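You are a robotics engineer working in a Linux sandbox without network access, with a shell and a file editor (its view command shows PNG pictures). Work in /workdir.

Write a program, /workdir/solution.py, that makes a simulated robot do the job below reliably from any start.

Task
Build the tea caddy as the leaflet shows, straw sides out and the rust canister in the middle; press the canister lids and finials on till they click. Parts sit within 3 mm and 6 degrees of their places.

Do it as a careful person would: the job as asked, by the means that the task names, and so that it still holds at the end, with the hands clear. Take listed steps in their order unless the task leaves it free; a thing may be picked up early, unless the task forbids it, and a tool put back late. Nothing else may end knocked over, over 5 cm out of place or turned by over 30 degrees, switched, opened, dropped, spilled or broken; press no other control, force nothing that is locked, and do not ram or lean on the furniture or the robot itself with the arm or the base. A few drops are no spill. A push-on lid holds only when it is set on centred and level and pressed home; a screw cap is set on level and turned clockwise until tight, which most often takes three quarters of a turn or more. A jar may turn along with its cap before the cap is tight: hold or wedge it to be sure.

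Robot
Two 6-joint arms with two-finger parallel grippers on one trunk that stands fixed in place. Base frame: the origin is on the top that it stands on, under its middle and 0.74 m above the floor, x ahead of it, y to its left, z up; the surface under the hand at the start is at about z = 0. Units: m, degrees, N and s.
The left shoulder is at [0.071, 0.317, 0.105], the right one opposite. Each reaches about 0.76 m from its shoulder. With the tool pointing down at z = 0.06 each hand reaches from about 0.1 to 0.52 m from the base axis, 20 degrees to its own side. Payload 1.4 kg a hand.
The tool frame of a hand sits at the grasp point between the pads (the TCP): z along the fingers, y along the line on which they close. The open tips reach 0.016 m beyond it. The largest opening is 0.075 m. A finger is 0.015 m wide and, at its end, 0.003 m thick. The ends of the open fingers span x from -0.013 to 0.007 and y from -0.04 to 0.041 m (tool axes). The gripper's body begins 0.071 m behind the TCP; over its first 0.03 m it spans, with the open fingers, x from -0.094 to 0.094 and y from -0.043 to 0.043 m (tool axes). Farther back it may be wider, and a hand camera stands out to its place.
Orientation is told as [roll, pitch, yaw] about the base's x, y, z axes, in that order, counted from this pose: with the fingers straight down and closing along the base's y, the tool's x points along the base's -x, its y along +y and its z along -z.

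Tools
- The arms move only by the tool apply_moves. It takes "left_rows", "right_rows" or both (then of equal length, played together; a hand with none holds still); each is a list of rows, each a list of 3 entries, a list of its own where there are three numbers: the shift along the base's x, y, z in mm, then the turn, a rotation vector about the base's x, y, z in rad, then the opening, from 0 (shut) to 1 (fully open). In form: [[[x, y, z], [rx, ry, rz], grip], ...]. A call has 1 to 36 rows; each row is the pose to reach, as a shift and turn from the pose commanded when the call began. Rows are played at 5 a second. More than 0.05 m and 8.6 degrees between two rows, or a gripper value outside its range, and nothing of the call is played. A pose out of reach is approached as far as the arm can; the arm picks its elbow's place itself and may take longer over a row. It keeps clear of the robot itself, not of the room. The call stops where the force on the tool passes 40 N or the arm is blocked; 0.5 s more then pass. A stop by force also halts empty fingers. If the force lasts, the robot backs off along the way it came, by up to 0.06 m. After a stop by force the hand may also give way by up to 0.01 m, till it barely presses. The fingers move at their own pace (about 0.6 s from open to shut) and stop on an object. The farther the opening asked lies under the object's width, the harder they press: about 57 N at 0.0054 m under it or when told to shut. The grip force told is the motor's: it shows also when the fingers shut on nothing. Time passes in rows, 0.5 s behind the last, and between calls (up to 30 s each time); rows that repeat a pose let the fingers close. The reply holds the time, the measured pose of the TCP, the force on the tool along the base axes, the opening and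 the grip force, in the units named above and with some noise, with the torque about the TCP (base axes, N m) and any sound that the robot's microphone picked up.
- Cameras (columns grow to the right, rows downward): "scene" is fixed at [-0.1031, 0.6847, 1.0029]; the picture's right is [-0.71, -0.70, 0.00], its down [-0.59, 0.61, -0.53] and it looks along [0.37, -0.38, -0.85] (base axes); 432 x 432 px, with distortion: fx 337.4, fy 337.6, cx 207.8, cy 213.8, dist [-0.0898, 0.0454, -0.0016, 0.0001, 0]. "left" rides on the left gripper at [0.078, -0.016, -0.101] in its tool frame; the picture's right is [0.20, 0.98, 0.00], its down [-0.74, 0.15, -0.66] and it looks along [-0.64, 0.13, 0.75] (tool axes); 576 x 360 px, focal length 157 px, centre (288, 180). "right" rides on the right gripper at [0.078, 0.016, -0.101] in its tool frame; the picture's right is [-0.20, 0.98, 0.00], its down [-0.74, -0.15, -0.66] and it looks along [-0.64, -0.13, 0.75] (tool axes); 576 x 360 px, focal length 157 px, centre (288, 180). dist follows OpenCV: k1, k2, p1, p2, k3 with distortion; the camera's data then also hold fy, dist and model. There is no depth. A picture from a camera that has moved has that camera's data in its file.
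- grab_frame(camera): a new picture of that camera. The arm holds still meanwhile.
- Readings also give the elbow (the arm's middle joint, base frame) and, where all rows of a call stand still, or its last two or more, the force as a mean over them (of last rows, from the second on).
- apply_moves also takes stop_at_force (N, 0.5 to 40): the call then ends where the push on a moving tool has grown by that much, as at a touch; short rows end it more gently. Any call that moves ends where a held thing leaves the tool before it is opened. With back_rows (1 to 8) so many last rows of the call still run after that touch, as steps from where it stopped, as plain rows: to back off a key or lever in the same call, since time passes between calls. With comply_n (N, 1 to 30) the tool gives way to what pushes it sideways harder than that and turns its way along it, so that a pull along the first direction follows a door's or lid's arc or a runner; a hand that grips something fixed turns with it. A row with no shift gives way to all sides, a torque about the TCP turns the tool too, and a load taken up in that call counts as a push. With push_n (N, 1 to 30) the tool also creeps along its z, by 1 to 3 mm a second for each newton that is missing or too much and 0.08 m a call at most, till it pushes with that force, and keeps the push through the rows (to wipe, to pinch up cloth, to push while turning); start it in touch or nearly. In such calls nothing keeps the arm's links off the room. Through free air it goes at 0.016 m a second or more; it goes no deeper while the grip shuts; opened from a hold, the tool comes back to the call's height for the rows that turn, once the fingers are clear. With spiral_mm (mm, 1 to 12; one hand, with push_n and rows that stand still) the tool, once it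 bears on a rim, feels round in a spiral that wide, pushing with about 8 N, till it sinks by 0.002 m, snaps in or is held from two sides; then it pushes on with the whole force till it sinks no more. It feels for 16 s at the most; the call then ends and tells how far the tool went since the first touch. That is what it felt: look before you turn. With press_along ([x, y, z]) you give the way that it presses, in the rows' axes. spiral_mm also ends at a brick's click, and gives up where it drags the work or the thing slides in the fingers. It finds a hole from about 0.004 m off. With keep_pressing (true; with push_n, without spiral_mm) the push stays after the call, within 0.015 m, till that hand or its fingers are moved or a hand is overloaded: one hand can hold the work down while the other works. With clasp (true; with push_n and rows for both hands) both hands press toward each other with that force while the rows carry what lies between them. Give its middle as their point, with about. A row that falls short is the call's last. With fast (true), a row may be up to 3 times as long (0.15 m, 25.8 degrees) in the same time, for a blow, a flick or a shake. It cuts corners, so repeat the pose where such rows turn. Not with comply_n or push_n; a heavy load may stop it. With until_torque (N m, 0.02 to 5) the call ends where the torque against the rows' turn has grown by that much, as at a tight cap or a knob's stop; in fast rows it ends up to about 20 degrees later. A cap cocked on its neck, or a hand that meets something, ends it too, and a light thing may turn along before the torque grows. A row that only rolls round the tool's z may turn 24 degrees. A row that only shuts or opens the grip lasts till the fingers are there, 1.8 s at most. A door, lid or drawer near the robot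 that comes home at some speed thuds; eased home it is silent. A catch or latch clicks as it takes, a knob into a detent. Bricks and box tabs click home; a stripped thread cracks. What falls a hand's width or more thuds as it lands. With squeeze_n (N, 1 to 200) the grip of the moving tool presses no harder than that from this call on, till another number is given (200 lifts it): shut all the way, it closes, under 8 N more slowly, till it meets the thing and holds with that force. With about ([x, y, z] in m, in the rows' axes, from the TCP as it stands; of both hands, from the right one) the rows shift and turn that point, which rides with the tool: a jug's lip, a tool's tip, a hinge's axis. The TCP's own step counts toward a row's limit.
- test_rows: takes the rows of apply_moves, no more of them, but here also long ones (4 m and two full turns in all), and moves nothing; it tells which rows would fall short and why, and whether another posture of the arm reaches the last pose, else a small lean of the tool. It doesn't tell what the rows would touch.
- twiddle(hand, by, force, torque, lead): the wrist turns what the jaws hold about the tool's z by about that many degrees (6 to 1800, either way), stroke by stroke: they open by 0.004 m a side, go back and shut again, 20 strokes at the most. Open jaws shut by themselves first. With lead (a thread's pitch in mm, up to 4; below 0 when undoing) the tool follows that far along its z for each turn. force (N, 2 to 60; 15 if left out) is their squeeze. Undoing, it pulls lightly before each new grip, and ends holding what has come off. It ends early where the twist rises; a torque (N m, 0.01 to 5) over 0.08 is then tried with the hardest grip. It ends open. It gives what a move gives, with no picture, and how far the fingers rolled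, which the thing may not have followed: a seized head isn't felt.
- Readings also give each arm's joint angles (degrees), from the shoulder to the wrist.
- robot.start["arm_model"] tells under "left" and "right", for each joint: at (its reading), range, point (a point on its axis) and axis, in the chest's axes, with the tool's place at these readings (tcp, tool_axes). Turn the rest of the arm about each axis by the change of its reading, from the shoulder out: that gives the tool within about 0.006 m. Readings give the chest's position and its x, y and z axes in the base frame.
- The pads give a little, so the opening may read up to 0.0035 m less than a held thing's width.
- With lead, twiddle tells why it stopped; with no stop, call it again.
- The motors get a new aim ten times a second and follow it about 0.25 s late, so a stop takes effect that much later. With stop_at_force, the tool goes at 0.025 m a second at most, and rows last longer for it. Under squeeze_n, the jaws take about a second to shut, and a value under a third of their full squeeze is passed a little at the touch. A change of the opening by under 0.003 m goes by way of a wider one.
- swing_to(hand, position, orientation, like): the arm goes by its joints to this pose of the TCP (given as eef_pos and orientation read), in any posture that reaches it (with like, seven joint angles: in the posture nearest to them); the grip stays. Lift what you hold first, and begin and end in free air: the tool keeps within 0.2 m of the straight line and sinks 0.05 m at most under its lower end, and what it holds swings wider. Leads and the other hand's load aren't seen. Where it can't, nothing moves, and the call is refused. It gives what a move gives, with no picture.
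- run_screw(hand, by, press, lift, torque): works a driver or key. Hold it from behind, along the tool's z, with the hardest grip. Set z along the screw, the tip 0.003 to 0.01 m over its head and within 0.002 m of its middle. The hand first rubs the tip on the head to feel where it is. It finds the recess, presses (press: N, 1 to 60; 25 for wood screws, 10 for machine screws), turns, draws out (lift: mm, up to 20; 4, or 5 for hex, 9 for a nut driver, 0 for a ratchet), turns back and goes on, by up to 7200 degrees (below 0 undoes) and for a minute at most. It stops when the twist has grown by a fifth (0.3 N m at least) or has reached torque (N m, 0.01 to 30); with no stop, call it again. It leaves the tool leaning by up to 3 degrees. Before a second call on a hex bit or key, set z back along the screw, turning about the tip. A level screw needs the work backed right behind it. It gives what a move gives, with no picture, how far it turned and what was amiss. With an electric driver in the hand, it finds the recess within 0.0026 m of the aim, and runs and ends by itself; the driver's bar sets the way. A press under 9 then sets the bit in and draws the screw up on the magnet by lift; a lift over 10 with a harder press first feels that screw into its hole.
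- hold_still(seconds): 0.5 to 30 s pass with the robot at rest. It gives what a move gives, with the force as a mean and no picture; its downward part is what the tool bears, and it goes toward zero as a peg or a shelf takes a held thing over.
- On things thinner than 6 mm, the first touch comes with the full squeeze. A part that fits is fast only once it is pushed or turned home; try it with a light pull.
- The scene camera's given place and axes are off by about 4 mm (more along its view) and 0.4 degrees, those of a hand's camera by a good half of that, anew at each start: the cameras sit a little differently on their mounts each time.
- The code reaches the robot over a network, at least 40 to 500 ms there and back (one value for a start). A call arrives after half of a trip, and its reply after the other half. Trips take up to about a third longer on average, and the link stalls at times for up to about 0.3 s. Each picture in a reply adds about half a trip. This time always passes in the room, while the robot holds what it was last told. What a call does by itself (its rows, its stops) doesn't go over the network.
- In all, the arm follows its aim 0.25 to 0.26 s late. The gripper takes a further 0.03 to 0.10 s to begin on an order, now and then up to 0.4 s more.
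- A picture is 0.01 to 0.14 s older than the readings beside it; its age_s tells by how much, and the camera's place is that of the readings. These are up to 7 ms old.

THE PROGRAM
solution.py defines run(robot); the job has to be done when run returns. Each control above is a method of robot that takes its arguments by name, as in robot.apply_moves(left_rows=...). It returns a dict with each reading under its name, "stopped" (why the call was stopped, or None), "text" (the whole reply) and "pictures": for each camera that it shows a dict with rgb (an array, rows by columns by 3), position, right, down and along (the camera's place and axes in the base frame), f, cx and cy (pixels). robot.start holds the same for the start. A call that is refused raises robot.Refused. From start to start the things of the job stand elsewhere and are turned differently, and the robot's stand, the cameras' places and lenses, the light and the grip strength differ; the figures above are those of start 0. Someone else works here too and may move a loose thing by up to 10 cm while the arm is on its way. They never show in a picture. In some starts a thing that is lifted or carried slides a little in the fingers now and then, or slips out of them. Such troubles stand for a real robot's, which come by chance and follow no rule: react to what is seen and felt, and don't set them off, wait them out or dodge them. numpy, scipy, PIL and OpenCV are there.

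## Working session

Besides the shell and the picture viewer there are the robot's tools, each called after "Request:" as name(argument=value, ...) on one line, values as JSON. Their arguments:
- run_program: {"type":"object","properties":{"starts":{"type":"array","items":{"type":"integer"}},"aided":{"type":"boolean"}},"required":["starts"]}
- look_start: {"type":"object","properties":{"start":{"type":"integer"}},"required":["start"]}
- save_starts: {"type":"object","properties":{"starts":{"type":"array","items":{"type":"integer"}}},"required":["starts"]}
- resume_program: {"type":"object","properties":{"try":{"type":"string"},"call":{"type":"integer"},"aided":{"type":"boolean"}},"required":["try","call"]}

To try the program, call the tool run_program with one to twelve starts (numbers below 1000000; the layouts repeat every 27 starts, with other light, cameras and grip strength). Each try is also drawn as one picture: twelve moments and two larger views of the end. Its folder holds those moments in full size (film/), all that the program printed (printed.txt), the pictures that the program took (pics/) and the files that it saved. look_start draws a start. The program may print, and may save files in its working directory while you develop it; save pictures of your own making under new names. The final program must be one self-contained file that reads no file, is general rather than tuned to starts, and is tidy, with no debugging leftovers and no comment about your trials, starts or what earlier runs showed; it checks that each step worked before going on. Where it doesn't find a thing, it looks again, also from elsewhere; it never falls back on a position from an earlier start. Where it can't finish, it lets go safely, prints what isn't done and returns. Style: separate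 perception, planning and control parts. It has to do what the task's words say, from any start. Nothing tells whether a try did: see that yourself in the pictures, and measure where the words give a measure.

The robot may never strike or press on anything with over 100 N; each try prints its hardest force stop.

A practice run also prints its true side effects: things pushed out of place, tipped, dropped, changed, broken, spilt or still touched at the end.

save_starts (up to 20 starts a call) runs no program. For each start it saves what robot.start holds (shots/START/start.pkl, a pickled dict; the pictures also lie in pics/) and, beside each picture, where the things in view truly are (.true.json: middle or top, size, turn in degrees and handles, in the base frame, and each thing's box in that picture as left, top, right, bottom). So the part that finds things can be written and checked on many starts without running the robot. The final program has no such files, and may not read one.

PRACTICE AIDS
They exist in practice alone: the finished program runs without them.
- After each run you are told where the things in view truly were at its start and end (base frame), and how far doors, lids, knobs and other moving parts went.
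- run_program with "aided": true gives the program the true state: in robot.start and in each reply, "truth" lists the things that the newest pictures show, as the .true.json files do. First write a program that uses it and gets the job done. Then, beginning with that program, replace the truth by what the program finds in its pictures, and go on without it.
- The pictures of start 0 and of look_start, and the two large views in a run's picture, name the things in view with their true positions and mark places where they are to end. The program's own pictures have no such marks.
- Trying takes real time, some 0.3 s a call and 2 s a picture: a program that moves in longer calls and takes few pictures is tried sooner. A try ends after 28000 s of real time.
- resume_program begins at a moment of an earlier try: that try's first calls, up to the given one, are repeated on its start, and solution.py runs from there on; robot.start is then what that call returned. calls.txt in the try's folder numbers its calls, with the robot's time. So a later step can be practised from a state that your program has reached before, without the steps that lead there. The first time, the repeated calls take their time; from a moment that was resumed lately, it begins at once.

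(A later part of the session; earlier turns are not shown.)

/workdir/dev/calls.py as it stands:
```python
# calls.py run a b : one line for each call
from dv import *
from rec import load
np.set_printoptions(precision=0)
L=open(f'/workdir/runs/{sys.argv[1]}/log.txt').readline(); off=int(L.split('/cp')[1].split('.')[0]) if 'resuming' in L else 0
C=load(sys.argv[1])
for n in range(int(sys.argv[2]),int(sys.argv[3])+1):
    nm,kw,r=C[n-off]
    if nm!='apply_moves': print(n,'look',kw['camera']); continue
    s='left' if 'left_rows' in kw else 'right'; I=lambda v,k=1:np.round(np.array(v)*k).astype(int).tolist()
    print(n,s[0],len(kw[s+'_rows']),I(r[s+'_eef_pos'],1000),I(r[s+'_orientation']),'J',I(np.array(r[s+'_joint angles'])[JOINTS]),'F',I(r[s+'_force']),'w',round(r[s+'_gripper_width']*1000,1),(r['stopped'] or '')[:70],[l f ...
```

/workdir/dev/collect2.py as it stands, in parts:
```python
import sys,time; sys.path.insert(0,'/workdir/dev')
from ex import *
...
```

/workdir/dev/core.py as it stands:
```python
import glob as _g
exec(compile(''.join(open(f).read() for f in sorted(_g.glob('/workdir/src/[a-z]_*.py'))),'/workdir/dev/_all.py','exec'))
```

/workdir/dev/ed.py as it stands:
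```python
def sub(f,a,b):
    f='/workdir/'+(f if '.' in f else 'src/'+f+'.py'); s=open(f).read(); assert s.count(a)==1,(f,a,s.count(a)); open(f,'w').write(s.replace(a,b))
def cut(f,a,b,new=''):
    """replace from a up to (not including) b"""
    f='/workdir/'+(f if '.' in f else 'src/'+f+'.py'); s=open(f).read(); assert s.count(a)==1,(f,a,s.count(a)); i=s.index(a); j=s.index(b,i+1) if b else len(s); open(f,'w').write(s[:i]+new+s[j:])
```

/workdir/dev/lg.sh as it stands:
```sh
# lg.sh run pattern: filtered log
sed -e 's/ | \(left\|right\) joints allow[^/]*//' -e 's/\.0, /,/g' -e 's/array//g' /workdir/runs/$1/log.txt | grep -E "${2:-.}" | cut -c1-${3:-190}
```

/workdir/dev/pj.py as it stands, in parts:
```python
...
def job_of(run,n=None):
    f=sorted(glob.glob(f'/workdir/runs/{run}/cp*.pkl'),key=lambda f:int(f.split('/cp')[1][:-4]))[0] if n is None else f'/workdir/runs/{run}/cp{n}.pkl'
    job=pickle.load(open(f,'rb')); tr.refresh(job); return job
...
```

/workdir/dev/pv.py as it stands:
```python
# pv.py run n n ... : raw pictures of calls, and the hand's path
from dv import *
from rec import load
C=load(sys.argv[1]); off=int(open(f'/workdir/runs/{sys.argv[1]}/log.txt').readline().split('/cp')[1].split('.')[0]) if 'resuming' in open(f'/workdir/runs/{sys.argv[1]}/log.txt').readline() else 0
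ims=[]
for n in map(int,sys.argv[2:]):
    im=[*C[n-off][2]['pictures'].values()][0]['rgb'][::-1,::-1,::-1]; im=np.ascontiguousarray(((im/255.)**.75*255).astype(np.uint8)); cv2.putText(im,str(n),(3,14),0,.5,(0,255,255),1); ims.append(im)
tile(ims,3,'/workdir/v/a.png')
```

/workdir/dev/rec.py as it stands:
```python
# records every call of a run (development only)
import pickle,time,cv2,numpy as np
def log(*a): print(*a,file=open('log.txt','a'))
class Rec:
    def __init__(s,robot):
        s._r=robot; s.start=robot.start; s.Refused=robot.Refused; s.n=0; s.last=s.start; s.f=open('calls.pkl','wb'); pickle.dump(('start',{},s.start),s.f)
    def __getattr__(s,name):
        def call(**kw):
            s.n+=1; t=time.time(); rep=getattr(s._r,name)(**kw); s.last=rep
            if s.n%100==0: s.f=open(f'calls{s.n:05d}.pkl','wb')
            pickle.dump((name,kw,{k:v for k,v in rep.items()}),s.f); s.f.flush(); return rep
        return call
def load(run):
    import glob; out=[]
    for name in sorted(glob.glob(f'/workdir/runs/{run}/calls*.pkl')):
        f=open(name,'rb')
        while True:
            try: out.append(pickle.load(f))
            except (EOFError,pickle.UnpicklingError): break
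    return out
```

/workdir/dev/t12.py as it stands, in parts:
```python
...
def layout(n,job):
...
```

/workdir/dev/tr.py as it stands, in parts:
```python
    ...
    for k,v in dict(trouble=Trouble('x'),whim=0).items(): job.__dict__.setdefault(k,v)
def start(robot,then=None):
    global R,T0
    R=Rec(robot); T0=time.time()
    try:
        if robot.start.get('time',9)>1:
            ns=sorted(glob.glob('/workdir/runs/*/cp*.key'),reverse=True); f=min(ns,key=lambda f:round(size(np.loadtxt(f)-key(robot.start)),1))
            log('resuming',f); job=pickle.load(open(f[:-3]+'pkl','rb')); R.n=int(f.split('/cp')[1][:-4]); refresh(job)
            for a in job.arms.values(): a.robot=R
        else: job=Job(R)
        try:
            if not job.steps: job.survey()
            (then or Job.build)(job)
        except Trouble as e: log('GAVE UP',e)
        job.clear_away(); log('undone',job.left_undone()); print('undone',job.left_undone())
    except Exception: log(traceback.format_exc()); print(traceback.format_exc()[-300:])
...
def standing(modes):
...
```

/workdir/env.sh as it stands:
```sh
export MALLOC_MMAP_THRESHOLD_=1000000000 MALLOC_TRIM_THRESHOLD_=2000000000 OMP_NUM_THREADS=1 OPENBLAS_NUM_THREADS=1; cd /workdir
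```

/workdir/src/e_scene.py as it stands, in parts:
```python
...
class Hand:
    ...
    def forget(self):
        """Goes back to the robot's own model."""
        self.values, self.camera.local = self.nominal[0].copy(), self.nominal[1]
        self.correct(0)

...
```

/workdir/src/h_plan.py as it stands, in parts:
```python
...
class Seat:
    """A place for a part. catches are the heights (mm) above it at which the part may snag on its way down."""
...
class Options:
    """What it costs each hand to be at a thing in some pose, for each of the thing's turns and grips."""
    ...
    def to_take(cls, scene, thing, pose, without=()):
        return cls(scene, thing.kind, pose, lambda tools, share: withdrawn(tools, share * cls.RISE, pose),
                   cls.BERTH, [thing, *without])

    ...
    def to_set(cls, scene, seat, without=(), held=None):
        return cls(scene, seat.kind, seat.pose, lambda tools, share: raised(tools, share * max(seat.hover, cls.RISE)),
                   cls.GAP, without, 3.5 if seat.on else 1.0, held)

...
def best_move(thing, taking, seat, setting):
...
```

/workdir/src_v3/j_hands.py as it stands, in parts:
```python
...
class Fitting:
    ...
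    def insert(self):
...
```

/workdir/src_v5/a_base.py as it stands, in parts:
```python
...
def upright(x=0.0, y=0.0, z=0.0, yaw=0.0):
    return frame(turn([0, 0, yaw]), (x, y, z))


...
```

```bash
cd /workdir; . env.sh; python - <<'EOF'
import sys; sys.path.insert(0,'/workdir/dev')
from ed import *
sub('dev/tr.py','def start(robot,then=None):',"def start(robot,then=None,run='*'):")
sub('dev/tr.py',"glob.glob('/workdir/runs/*/cp*.key')","glob.glob(f'/workdir/runs/{run}/cp*.key')")
EOF
cat > solution.py <<'EOF'
import sys; sys.path.insert(0,'/workdir/dev'); import tr
def run(robot): tr.start(robot, tr.standing('AAAAAABBBBBBBBBBAAAA'), '024_start46')
EOF
```

```text
(no output)
```

Request:
resume_program(try="024_start46", call=26)

```text
start 46: the program ran to its end; ended at 758 s after 498 calls; force stops 0; side effects: none; picture: runs/026_start46/film.png
truly, at the start (base frame, m): caddy plinth middle [0.387, 0.195, 0.048], turned 179.0 degrees; teal tea canister middle [0.278, 0.549, 0.021], turned -62.0 degrees; rust tea canister middle [0.275, 0.674, 0.021], turned -29.0 degrees; golden tea canister middle [0.42, 0.614, 0.021], turned -112.0 degrees; grooved post middle [0.53, 0.301, 0.03], turned -98.0 degrees; grooved post middle [0.511, 0.387, 0.03], turned 24.0 degrees; grooved post middle [0.18, 0.275, 0.03], turned 83.0 degrees; grooved post middle [0.147, 0.466, 0.03], turned -105.0 degrees; short straw panel middle [0.289, 0.434, 0.035], turned -106.0 degrees; short straw panel middle [0.327, 0.423, 0.035], turned -106.0 degrees; long straw panel middle [0.366, 0.412, 0.035], turned -106.0 degrees; long straw panel middle [0.404, 0.401, 0.035], turned -106.0 degrees; caddy collar middle [0.261, -0.044, 0.005], turned -52.0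 degrees; sunburst lid middle [0.48, -0.075, 0.016], turned 133.0 degrees; canister lid middle [0.332, -0.296, 0.006], turned 61.0 degrees; canister lid middle [0.421, -0.221, 0.006], turned -170.0 degrees
truly, at the end (base frame, m): caddy plinth middle [0.387, 0.195, 0.048], turned 179.0 degrees; teal tea canister middle [0.278, 0.549, 0.021], turned -62.0 degrees; rust tea canister middle [0.275, 0.674, 0.021], turned -29.0 degrees; golden tea canister middle [0.42, 0.614, 0.021], turned -112.0 degrees; grooved post middle [0.53, 0.301, 0.03], turned -98.0 degrees; grooved post middle [0.511, 0.387, 0.03], turned 24.0 degrees; grooved post middle [0.18, 0.275, 0.03], turned 83.0 degrees; short straw panel middle [0.197, 0.1, 0.03], turned 90.0 degrees; long straw panel middle [0.339, 0.314, 0.003], turned 167.0 degrees; long straw panel middle [0.316, 0.102, 0.013], turned -177.0 degrees; caddy collar middle [0.261, -0.044, 0.005], turned -52.0 degrees; sunburst lid middle [0.48, -0.075, 0.016], turned 133.0 degrees; canister lid middle [0.332, -0.296, 0.006], turned 61.0 degrees; canister lid middle [0.421, -0.221, 0.006], turned -170.0 degrees; brass finial middle [0.54, 0.128, 0.012], turned 85.0 degrees; brass finial middle [0.537, 0.5, 0.012], turned -15.0 degrees
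undone ['canisters', 'canisters', 'canisters', 'canister lids', 'posts', 'panels', 'collar', 'finials', 'sunburst lid']
```

```bash
cd /workdir; . env.sh; bash dev/lg.sh 026_start46 'RESULT|move|GAVE|Error|narrow|wide|seated|off seat' 150
```

```text
move ('left', 'long panel', ([369,412,  4.0]), 'to', ([260,100,  0.0]), 'relay', 'cost 0.1 lean 0')
48 seated    err [-0.7  0.7  0.7  0.1  0.2 -0.0] F [0 0 0] w 4.2 seen True 0.98/0.89/0/n102 in [-1.0 -0.1 56.8] sd [0.4 0.3 0.5] pl True
50 wide      err [0.0 0.0 0.0 0.0 0.0 0.0] F [0 0 0] w 12.2 seen True 0.90/0.74/10/n135
52 off seat [-0.6  0.5  1.1 -0.1 -0.2  0.1]
RESULT A long panel True 0.88
move ('left', 'long panel', ([259,100,  0.0]), 'to', ([340,300,  0.0]), 'relay', 'cost 0.1 lean 0')
71 seated    err [ 0.4  0.1  0.4  0.0 -0.0  0.1] F [-1  0  0] w 4.1 seen True 0.99/0.80/0/n103 in [-0.7 -0.3 57.5] sd [0.3 0.2 0.5] pl True
73 wide      err [0.0 0.0 0.0 0.0 0.0 0.0] F [-2  0  0] w 12.2 seen True 0.90/0.72/10/n140
75 off seat [ 0.4  0.1  0.8 -3.2  0.4  0.2]
RESULT A long panel False 0.12
move ('left', 'long panel', ([408,401,  4.0]), 'to', ([260,100,  0.0]), 'relay', 'cost 0.2 lean 0')
95 seated    err [ 0.2 -1.0 -0.9  0.1 -0.1 -0.1] F [ 0 -1  0] w 4.1 seen True 0.92/0.86/0/n103 in [-0.2 -0.2 56.4] sd [0.5 0.2 0.5] pl True
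97 wide      err [0.0 0.0 0.0 0.0 0.0 0.0] F [0 0 0] w 12.2 seen True 0.92/0.73/0/n127
99 off seat [ 0.1 -0.9 -0.5  0.1 -0.1  0.1]
RESULT A long panel True 0.87
move ('left', 'long panel', ([260, 99,  0.0]), 'to', ([320,100,  0.0]), 'relay', 'cost 0.1 lean 0')
119 seated    err [ 0.2 -0.4 -0.1  0.0 -0.1  0.1] F [2 0 1] w 4.5 seen True 1.00/0.84/0/n94 in [-0.5  0.0 56.8] sd [0.3 0.2 0.5] pl True
121 wide      err [0.0 0.0 0.0 0.0 0.0 0.0] F [-2  1  0] w 12.3 seen True 0.90/0.73/0/n124
123 off seat [ 0.2 -0.5  0.2  0.1 -0.1  0.2]
RESULT A long panel True 0.88
move ('left', 'long panel', ([320,100,  0.0]), 'to', ([240,580,  0.0]), 'relay', 'cost 0.1 lean 0')
143 seated    err [-0.1 -0.5  0.4 -0.1 -0.0  0.2] F [-1 -2 -1] w 4.1 seen True 0.94/0.78/0/n100 in [ 0.2 -0.1 56.6] sd [0.4 0.3 0.5] pl None
145 wide      err [0.0 0.0 0.0 0.0 0.0 0.0] F [0 0 0] w 11.9 seen True 0.93/0.79/0/n120
147 off seat [-0.1 -0.5  0.4  0.2 -0.1  0.2]
RESULT A long panel True 0.91
move ('left', 'long panel', ([240,580,  0.0]), 'to', ([260,500,  0.0]), 'relay', 'cost 0.1 lean 0')
166 seated    err [ 0.0 -0.4 -0.0 -0.0  0.0  0.1] F [0 0 0] w 4.0 seen True 0.98/0.85/0/n100 in [-0.9 -0.1 57.5] sd [0.4 0.2 0.5] pl True
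168 wide      err [0.0 0.0 0.0 0.0 0.0 0.0] F [0 0 0] w 12.0 seen True 0.92/0.74/0/n125
170 off seat [ 0.1 -0.2  0.2  0.3 -0.1  0.1]
RESULT A long panel True 0.8
move ('left', 'long panel', ([260,500,  0.0]), 'to', ([200,540,  0.0]), 'relay', 'cost 0.1 lean 0')
189 seated    err [ 0.4 -1.1  0.4 -0.2 -0.1 -0.1] F [2 4 2] w 4.1 seen True 0.65/0.41/0/n95 in [-1.0 -0.0 57.9] sd [0.3 0.4 0.5] pl None
191 narrow    err [0.0 0.0 0.0 0.0 0.0 0.0] F [0 1 0] w 8.3 seen True 0.58/0.35/0/n114
193 wide      err [0.0 0.0 0.0 0.0 0.0 0.0] F [1 2 0] w 12.2 seen True 0.68/0.46/1/n120
195 off seat [ 0.4 -0.5  0.5  0.1 -0.1 -0.1]
RESULT B long panel True 0.57
move ('left', 'long panel', ([200,539,  0.0]), 'to', ([200,540,  0.0]), 'relay', 'cost 0.1 lean 0')
215 seated    err [ 0.3  0.6  0.0  0.0 -0.1  0.0] F [-1 -1  0] w 4.1 seen True 0.66/0.43/0/n103 in [ 0.1 -0.3 56.4] sd [0.3 0.3 0.5] pl None
217 narrow    err [0.0 0.0 0.0 0.0 0.0 0.0] F [-1  0  0] w 8.2 seen True 0.60/0.33/0/n118
219 wide      err [0.0 0.0 0.0 0.0 0.0 0.0] F [1 0 0] w 12.6 seen True 0.69/0.41/0/n127
221 off seat [ 0.4  1.0  0.1  0.3 -0.4  0.1]
RESULT B long panel True 0.57
move ('left', 'long panel', ([200,541,  0.0]), 'to', ([200,540,  0.0]), 'relay', 'cost 0.1 lean 0')
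242 seated    err [ 0.2  0.5  0.1  0.1 -0.1  0.0] F [ 0 -2 -1] w 4.2 seen True 0.66/0.40/0/n97 in [-0.4 -0.1 57.7] sd [0.3 0.4 0.5] pl None
244 narrow    err [0.0 0.0 0.0 0.0 0.0 0.0] F [ 0 -1  0] w 8.4 seen True 0.64/0.32/0/n112
246 wide      err [0.0 0.0 0.0 0.0 0.0 0.0] F [ 1 -1  0] w 12.7 seen True 0.68/0.44/2/n125
248 off seat [ 2.2  0.6  0.0  0.3 -2.3  0.0]
RESULT B long panel True 0.67
move ('left', 'long panel', ([202,541,  0.0]), 'to', ([240,440,  0.0]), 'relay', 'cost 0.0 lean 0')
268 seated    err [ 0.0  0.6  0.2 -0.0  0.1  0.2] F [-1  0  0] w 4.3 seen True 0.96/0.85/0/n95 in [-0.0 -0.1 56.6] sd [0.2 0.3 0.5] pl None miss flat
270 narrow    err [0.0 0.0 0.0 0.0 0.0 0.0] F [ 0 -1  0] w 8.7 seen True 0.91/0.78/0/n110 miss flat
272 wide      err [0.0 0.0 0.0 0.0 0.0 0.0] F [0 1 0] w 12.5 seen True 0.92/0.84/0/n123 miss flat
274 off seat [ 0.4  1.0  0.5  0.4 -0.2  0.2]
RESULT B long panel True 0.93
move ('left', 'long panel', ([240,441,  0.0]), 'to', ([200,540,  0.0]), 'relay', 'cost 0.0 lean 0')
294 seated    err [ 0.5  0.0  1.4 -0.2 -0.1  0.2] F [0 0 0] w 4.0 seen True 0.67/0.37/0/n99 in [-1.0 -0.1 57.0] sd [0.3 0.3 0.5] pl None
296 narrow    err [0.0 0.0 0.0 0.0 0.0 0.0] F [1 0 0] w 8.3 seen True 0.62/0.35/0/n113
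298 wide      err [0.0 0.0 0.0 0.0 0.0 0.0] F [ 0  0 -1] w 12.4 seen True 0.68/0.48/0/n120
300 off seat [ 2.4  0.5  1.1  0.1 -2.0  0.1]
RESULT B long panel True 0.67
move ('left', 'long panel', ([202,541,  0.0]), 'to', ([200,100,  0.0]), 'relay', 'cost 0.1 lean 0')
321 seated    err [-0.4  0.0 -0.3 -0.1 -0.1 -0.1] F [-1  0  1] w 4.4 seen True 1.00/0.88/1/n95 in [ 0.2  0.0 57.3] sd [0.3 0.2 0.4] pl True
323 narrow    err [0.0 0.0 0.0 0.0 0.0 0.0] F [-1  0  0] w 8.2 seen True 0.97/0.80/0/n109
325 wide      err [0.0 0.0 0.0 0.0 0.0 0.0] F [0 0 0] w 12.4 seen True 0.93/0.78/0/n121
327 off seat [-0.3 -0.1  0.2  0.2 -0.1 -0.1]
RESULT B long panel True 0.93
move ('left', 'long panel', ([200,100,  0.0]), 'to', ([320,100,  0.0]), 'relay', 'cost 0.1 lean 0')
347 seated    err [-0.5  0.1  0.4  0.0 -0.0 -0.0] F [ 1 -1  0] w 3.8 seen True 0.98/0.85/0/n101 in [-0.5  0.0 58.0] sd [0.3 0.2 0.4] pl True
349 narrow    err [0.0 0.0 0.0 0.0 0.0 0.0] F [ 1 -1 -1] w 8.0 seen True 0.93/0.75/0/n107
351 wide      err [0.0 0.0 0.0 0.0 0.0 0.0] F [ 0 -1  0] w 11.7 seen True 0.67/0.42/2/n115
353 off seat [-0.4 -0.2  0.4  0.6 -0.2 -0.2]
RESULT B long panel False 0.01
move ('left', 'short panel', ([292,435,  5.0]), 'to', ([200,480,  0.0]), 'relay', 'cost 0.1 lean 0')
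373 seated    err [ 0.3  0.3 -0.3  0.0 -0.1 -0.1] F [1 0 1] w 4.2 seen True 0.75/0.49/0/n114 in [-0.3 -0.2 57.2] sd [0.3 0.4 0.5] pl None
375 narrow    err [0.0 0.0 0.0 0.0 0.0 0.0] F [0 0 0] w 8.4 seen True 0.82/0.54/0/n119
377 wide      err [0.0 0.0 0.0 0.0 0.0 0.0] F [0 0 0] w 12.2 seen True 0.73/0.50/0/n131
379 off seat [ 0.4  0.4 -0.3  0.3 -0.3  0.1]
RESULT B short panel True 0.68
move ('left', 'short panel', ([200,480,  0.0]), 'to', ([220,460,  0.0]), 'relay', 'cost 0.0 lean 0')
398 seated    err [ 0.6  0.3 -0.2  0.1 -0.1 -0.1] F [ 0 -2  0] w 4.1 seen True 0.88/0.72/1/n112 in [-1.2 -0.1 58.3] sd [0.2 0.4 0.4] pl None miss teal
400 narrow    err [0.0 0.0 0.0 0.0 0.0 0.0] F [-1 -1  0] w 8.2 seen True 0.92/0.74/0/n117
402 wide      err [0.0 0.0 0.0 0.0 0.0 0.0] F [ 0 -1  0] w 11.9 seen True 0.92/0.81/0/n130
404 off seat [ 0.8  0.6  0.1  0.4 -0.3  0.2]
RESULT B short panel True 0.9
move ('left', 'short panel', ([221,461,  0.0]), 'to', ([220,460,  0.0]), 'relay', 'cost 0.0 lean 0')
423 seated    err [-0.3  0.6  0.3  0.2 -0.1  0.0] F [-1  0  0] w 4.1 seen True 0.91/0.73/0/n112 in [-0.4 -0.2 58.3] sd [0.2 0.4 0.4] pl None miss teal
425 narrow    err [0.0 0.0 0.0 0.0 0.0 0.0] F [0 0 0] w 8.1 seen True 0.91/0.74/0/n117
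427 wide      err [0.0 0.0 0.0 0.0 0.0 0.0] F [ 0  0 -1] w 12.0 seen True 0.92/0.81/0/n131
429 off seat [-0.2  0.7  0.3  0.3 -0.2  0.2]
RESULT B short panel True 0.9
move ('left', 'short panel', ([220,461,  0.0]), 'to', ([240,580,  0.0]), 'relay', 'cost 0.0 lean 0')
448 seated    err [ 0.5  0.3  1.1 -0.1 -0.1 -0.0] F [-2 -2 -1] w 3.7 seen True 0.93/0.62/0/n112 in [ 0.4 -0.3 58.3] sd [0.4 0.5 0.6] pl None
450 wide      err [0.0 0.0 0.0 0.0 0.0 0.0] F [0 0 0] w 12.3 seen True 0.52/0.35/1/n132 miss rust canister
452 off seat [ 0.9  0.7  1.0  0.1 -0.1 -0.0]
RESULT A short panel True 0.72
move ('left', 'short panel', ([241,581,  0.0]), 'to', ([240,580,  0.0]), 'relay', 'cost 0.0 lean 0')
471 seated    err [ 0.4  0.3  0.3  0.0 -0.1 -0.1] F [-1 -2  0] w 3.9 seen True 0.85/0.63/0/n113 in [-0.9 -0.4 57.4] sd [0.4 0.5 0.6] pl None
473 wide      err [0.0 0.0 0.0 0.0 0.0 0.0] F [-1  0 -1] w 12.1 seen False 0.33/0.25/1/n129 miss rust canister,short panel
475 off seat [ 0.4  0.3  0.3  0.0 -0.1 -0.1]
RESULT A short panel False 0.06
move ('left', 'short panel', ([330,423,  4.0]), 'to', ([200,100,  0.0]), 'relay', 'cost 0.1 lean 0')
495 seated    err [ 0.0 -0.1 -0.6 -0.3 -0.1  0.2] F [0 1 0] w 4.1 seen False 0.56/0.17/0/n112 in [-0.7 -0.1 56.2] sd [0.3 0.5 0.5] pl True miss short 
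497 wide      err [0.0 0.0 0.0 0.0 0.0 0.0] F [-1  2 -1] w 12.2 seen False 0.27/0.12/1/n132 miss short panel,flat
499 off seat [ 0.1  0.0 -0.4 -0.3 -0.3  0.4]
RESULT A short panel True 0.38
move ('left', 'short panel', ([200,100,  0.0]), 'to', ([200,100,  0.0]), 'relay', 'cost 0.1 lean 0')
518 seated    err [-0.3  0.0  0.1 -0.1  0.0 -0.1] F [0 1 1] w 4.1 seen False 0.53/0.12/0/n111 in [-0.3 -0.0 58.6] sd [0.3 0.4 0.5] pl True miss short 
520 wide      err [0.0 0.0 0.0 0.0 0.0 0.0] F [0 0 0] w 12.1 seen False 0.44/-0.05/0/n131 miss short panel,flat
522 off seat [-0.2  0.0  0.1 -0.2 -0.4 -0.1]
RESULT A short panel True 0.42
```

```bash
cd /workdir; . env.sh; cat > dev/t14.py <<'EOF'
from t12 import *
job=job_of('024_start46'); sc=job.scene
for h in sc.hands.values(): h.forget(); h.refused=[]
for n in eval(sys.argv[1]):
    ps,seats=layout(n,job); rack=ps[0].parent; kind=PANELS[41]
    A=[p for p in ps if p.kind is kind]; S=[s for s in seats if s.kind is kind]; L=[s for s in seats if s.kind is not kind]
    for p in A[:1]:
          tk=Options.to_take(sc,p,p.pose)
          for s in S:
            st=Options.to_set(sc,s); d=best_move(p,tk,s,st).cost
            if d<4: continue
            o=[]
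            for l in L:
              for x in (-30,30):
                b=[]
                for yaw in (0,np.pi):
                    pose=l.pose@upright(x*MM,0,0,yaw); stop=Seat(kind,pose,[59.5]); 
                    there=Options.to_take(sc,p,pose); b.append(best_move(p,tk,stop,there).cost+best_move(p,there,s,st).cost)
                o.append('%5.1f'%min(b))
            print(n,'direct %5.1f'%d,'grooves',*o,flush=True)
EOF
cd dev; python t14.py 'range(0,13)' > /tmp/a.txt & cd /workdir/dev; python t14.py 'range(13,27)' > /tmp/b.txt; wait; cat /tmp/a.txt /tmp/b.txt; cd ..; bash dev/lg.sh 024_start44 . 190 | awk '$1>=838 && $1<=857'; python dev/calls.py 024_start44 845 850;  python dev/pv.py 026_start46 $(bash dev/lg.sh 026_start46 'lifted' | awk '{print $1}' | sed -n '1p;3p;14p;19p' | tr '\n' ' ')
```

```text
1 direct   inf grooves   2.4   4.0   9.2   5.6
3 direct   inf grooves   2.3   2.4   2.4   2.3
5 direct   7.2 grooves   7.3   7.5   7.4   7.3
6 direct   inf grooves   2.3   2.4   2.4   2.3
7 direct   inf grooves   2.3   2.3   2.4   2.3
9 direct   inf grooves   2.1   2.2   2.2   2.2
10 direct   inf grooves   2.3   2.3   2.3   2.3
11 direct   inf grooves   2.3   2.3   2.2   2.3
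14 direct   4.6 grooves   2.6   2.3   2.4   3.1
15 direct   5.4 grooves   2.2   2.2   2.1   2.1
18 direct   inf grooves  10.6   2.6   2.6   3.3
19 direct   5.8 grooves   5.8   5.7   5.8   5.8
20 direct   6.7 grooves   2.1   2.1   2.1   2.0
21 direct   4.1 grooves   2.3   2.4   2.4   2.4
22 direct   5.6 grooves   5.6   5.6   5.7   5.7
24 direct   inf grooves   2.4   2.8   2.4   2.4
25 direct   6.3 grooves   3.8   4.0   3.9   3.9
26 direct   9.3 grooves   2.1   2.1   2.1   2.1
839 take      err [-2.5  2.7  1.1 -0.1  0.2  0.1] F [0 1 0] w 33.7 seen True 0.79/0.61/2/n231
842 take0     err [ 1.6 -1.5  3.3  0.1 -0.3 -0.2] F [7 0 2] w 33.7 seen True 0.90/0.80/4/n269
846 gripped   err [ 0.1 -0.4 -1.6 -0.1 -0.0  0.2] F [0 0 1] w 18.8
849 lifted    err [0.0 0.0 0.0 0.0 0.0 0.0] F [ 0  0 -2] w 18.8 seen True 0.90/0.80/3/n258 Sin [ 4.3  0.2 30.1] sd [0.6 0.6 0.7] pl None
850 halted stopped in row 9 (right hand): the held thing left the tool; the commanded pose is now the measured one False
850 TROUBLE the sunburst lid is not where it was
857 found again sunburst lid at [ 459.1 -164.7   -0.1] from [382.8 -82.5]
845 r 1 [501, -243, 30] [4, -8, 42] J [8, 47, 60, 69, 82, -34] F [-2, 0, 0] w 26.6  
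846 r 1 [501, -243, 30] [4, -8, 42] J [8, 47, 60, 69, 82, -35] F [0, 0, 1] w 18.8  
847 r 2 [499, -243, 31] [4, -7, 42] J [8, 47, 60, 70, 82, -35] F [-2, -1, -1] w 18.8  
848 r 4 [496, -245, 45] [5, -6, 42] J [8, 47, 56, 74, 82, -35] F [0, 0, -2] w 18.8  
849 look right
850 r 18 [377, -89, 79] [3, -4, 35] J [33, 32, 74, 71, 87, -2] F [4, 3, 2] w 0.4 stopped in row 9 (right hand): the held thing left the tool; the comma 
```

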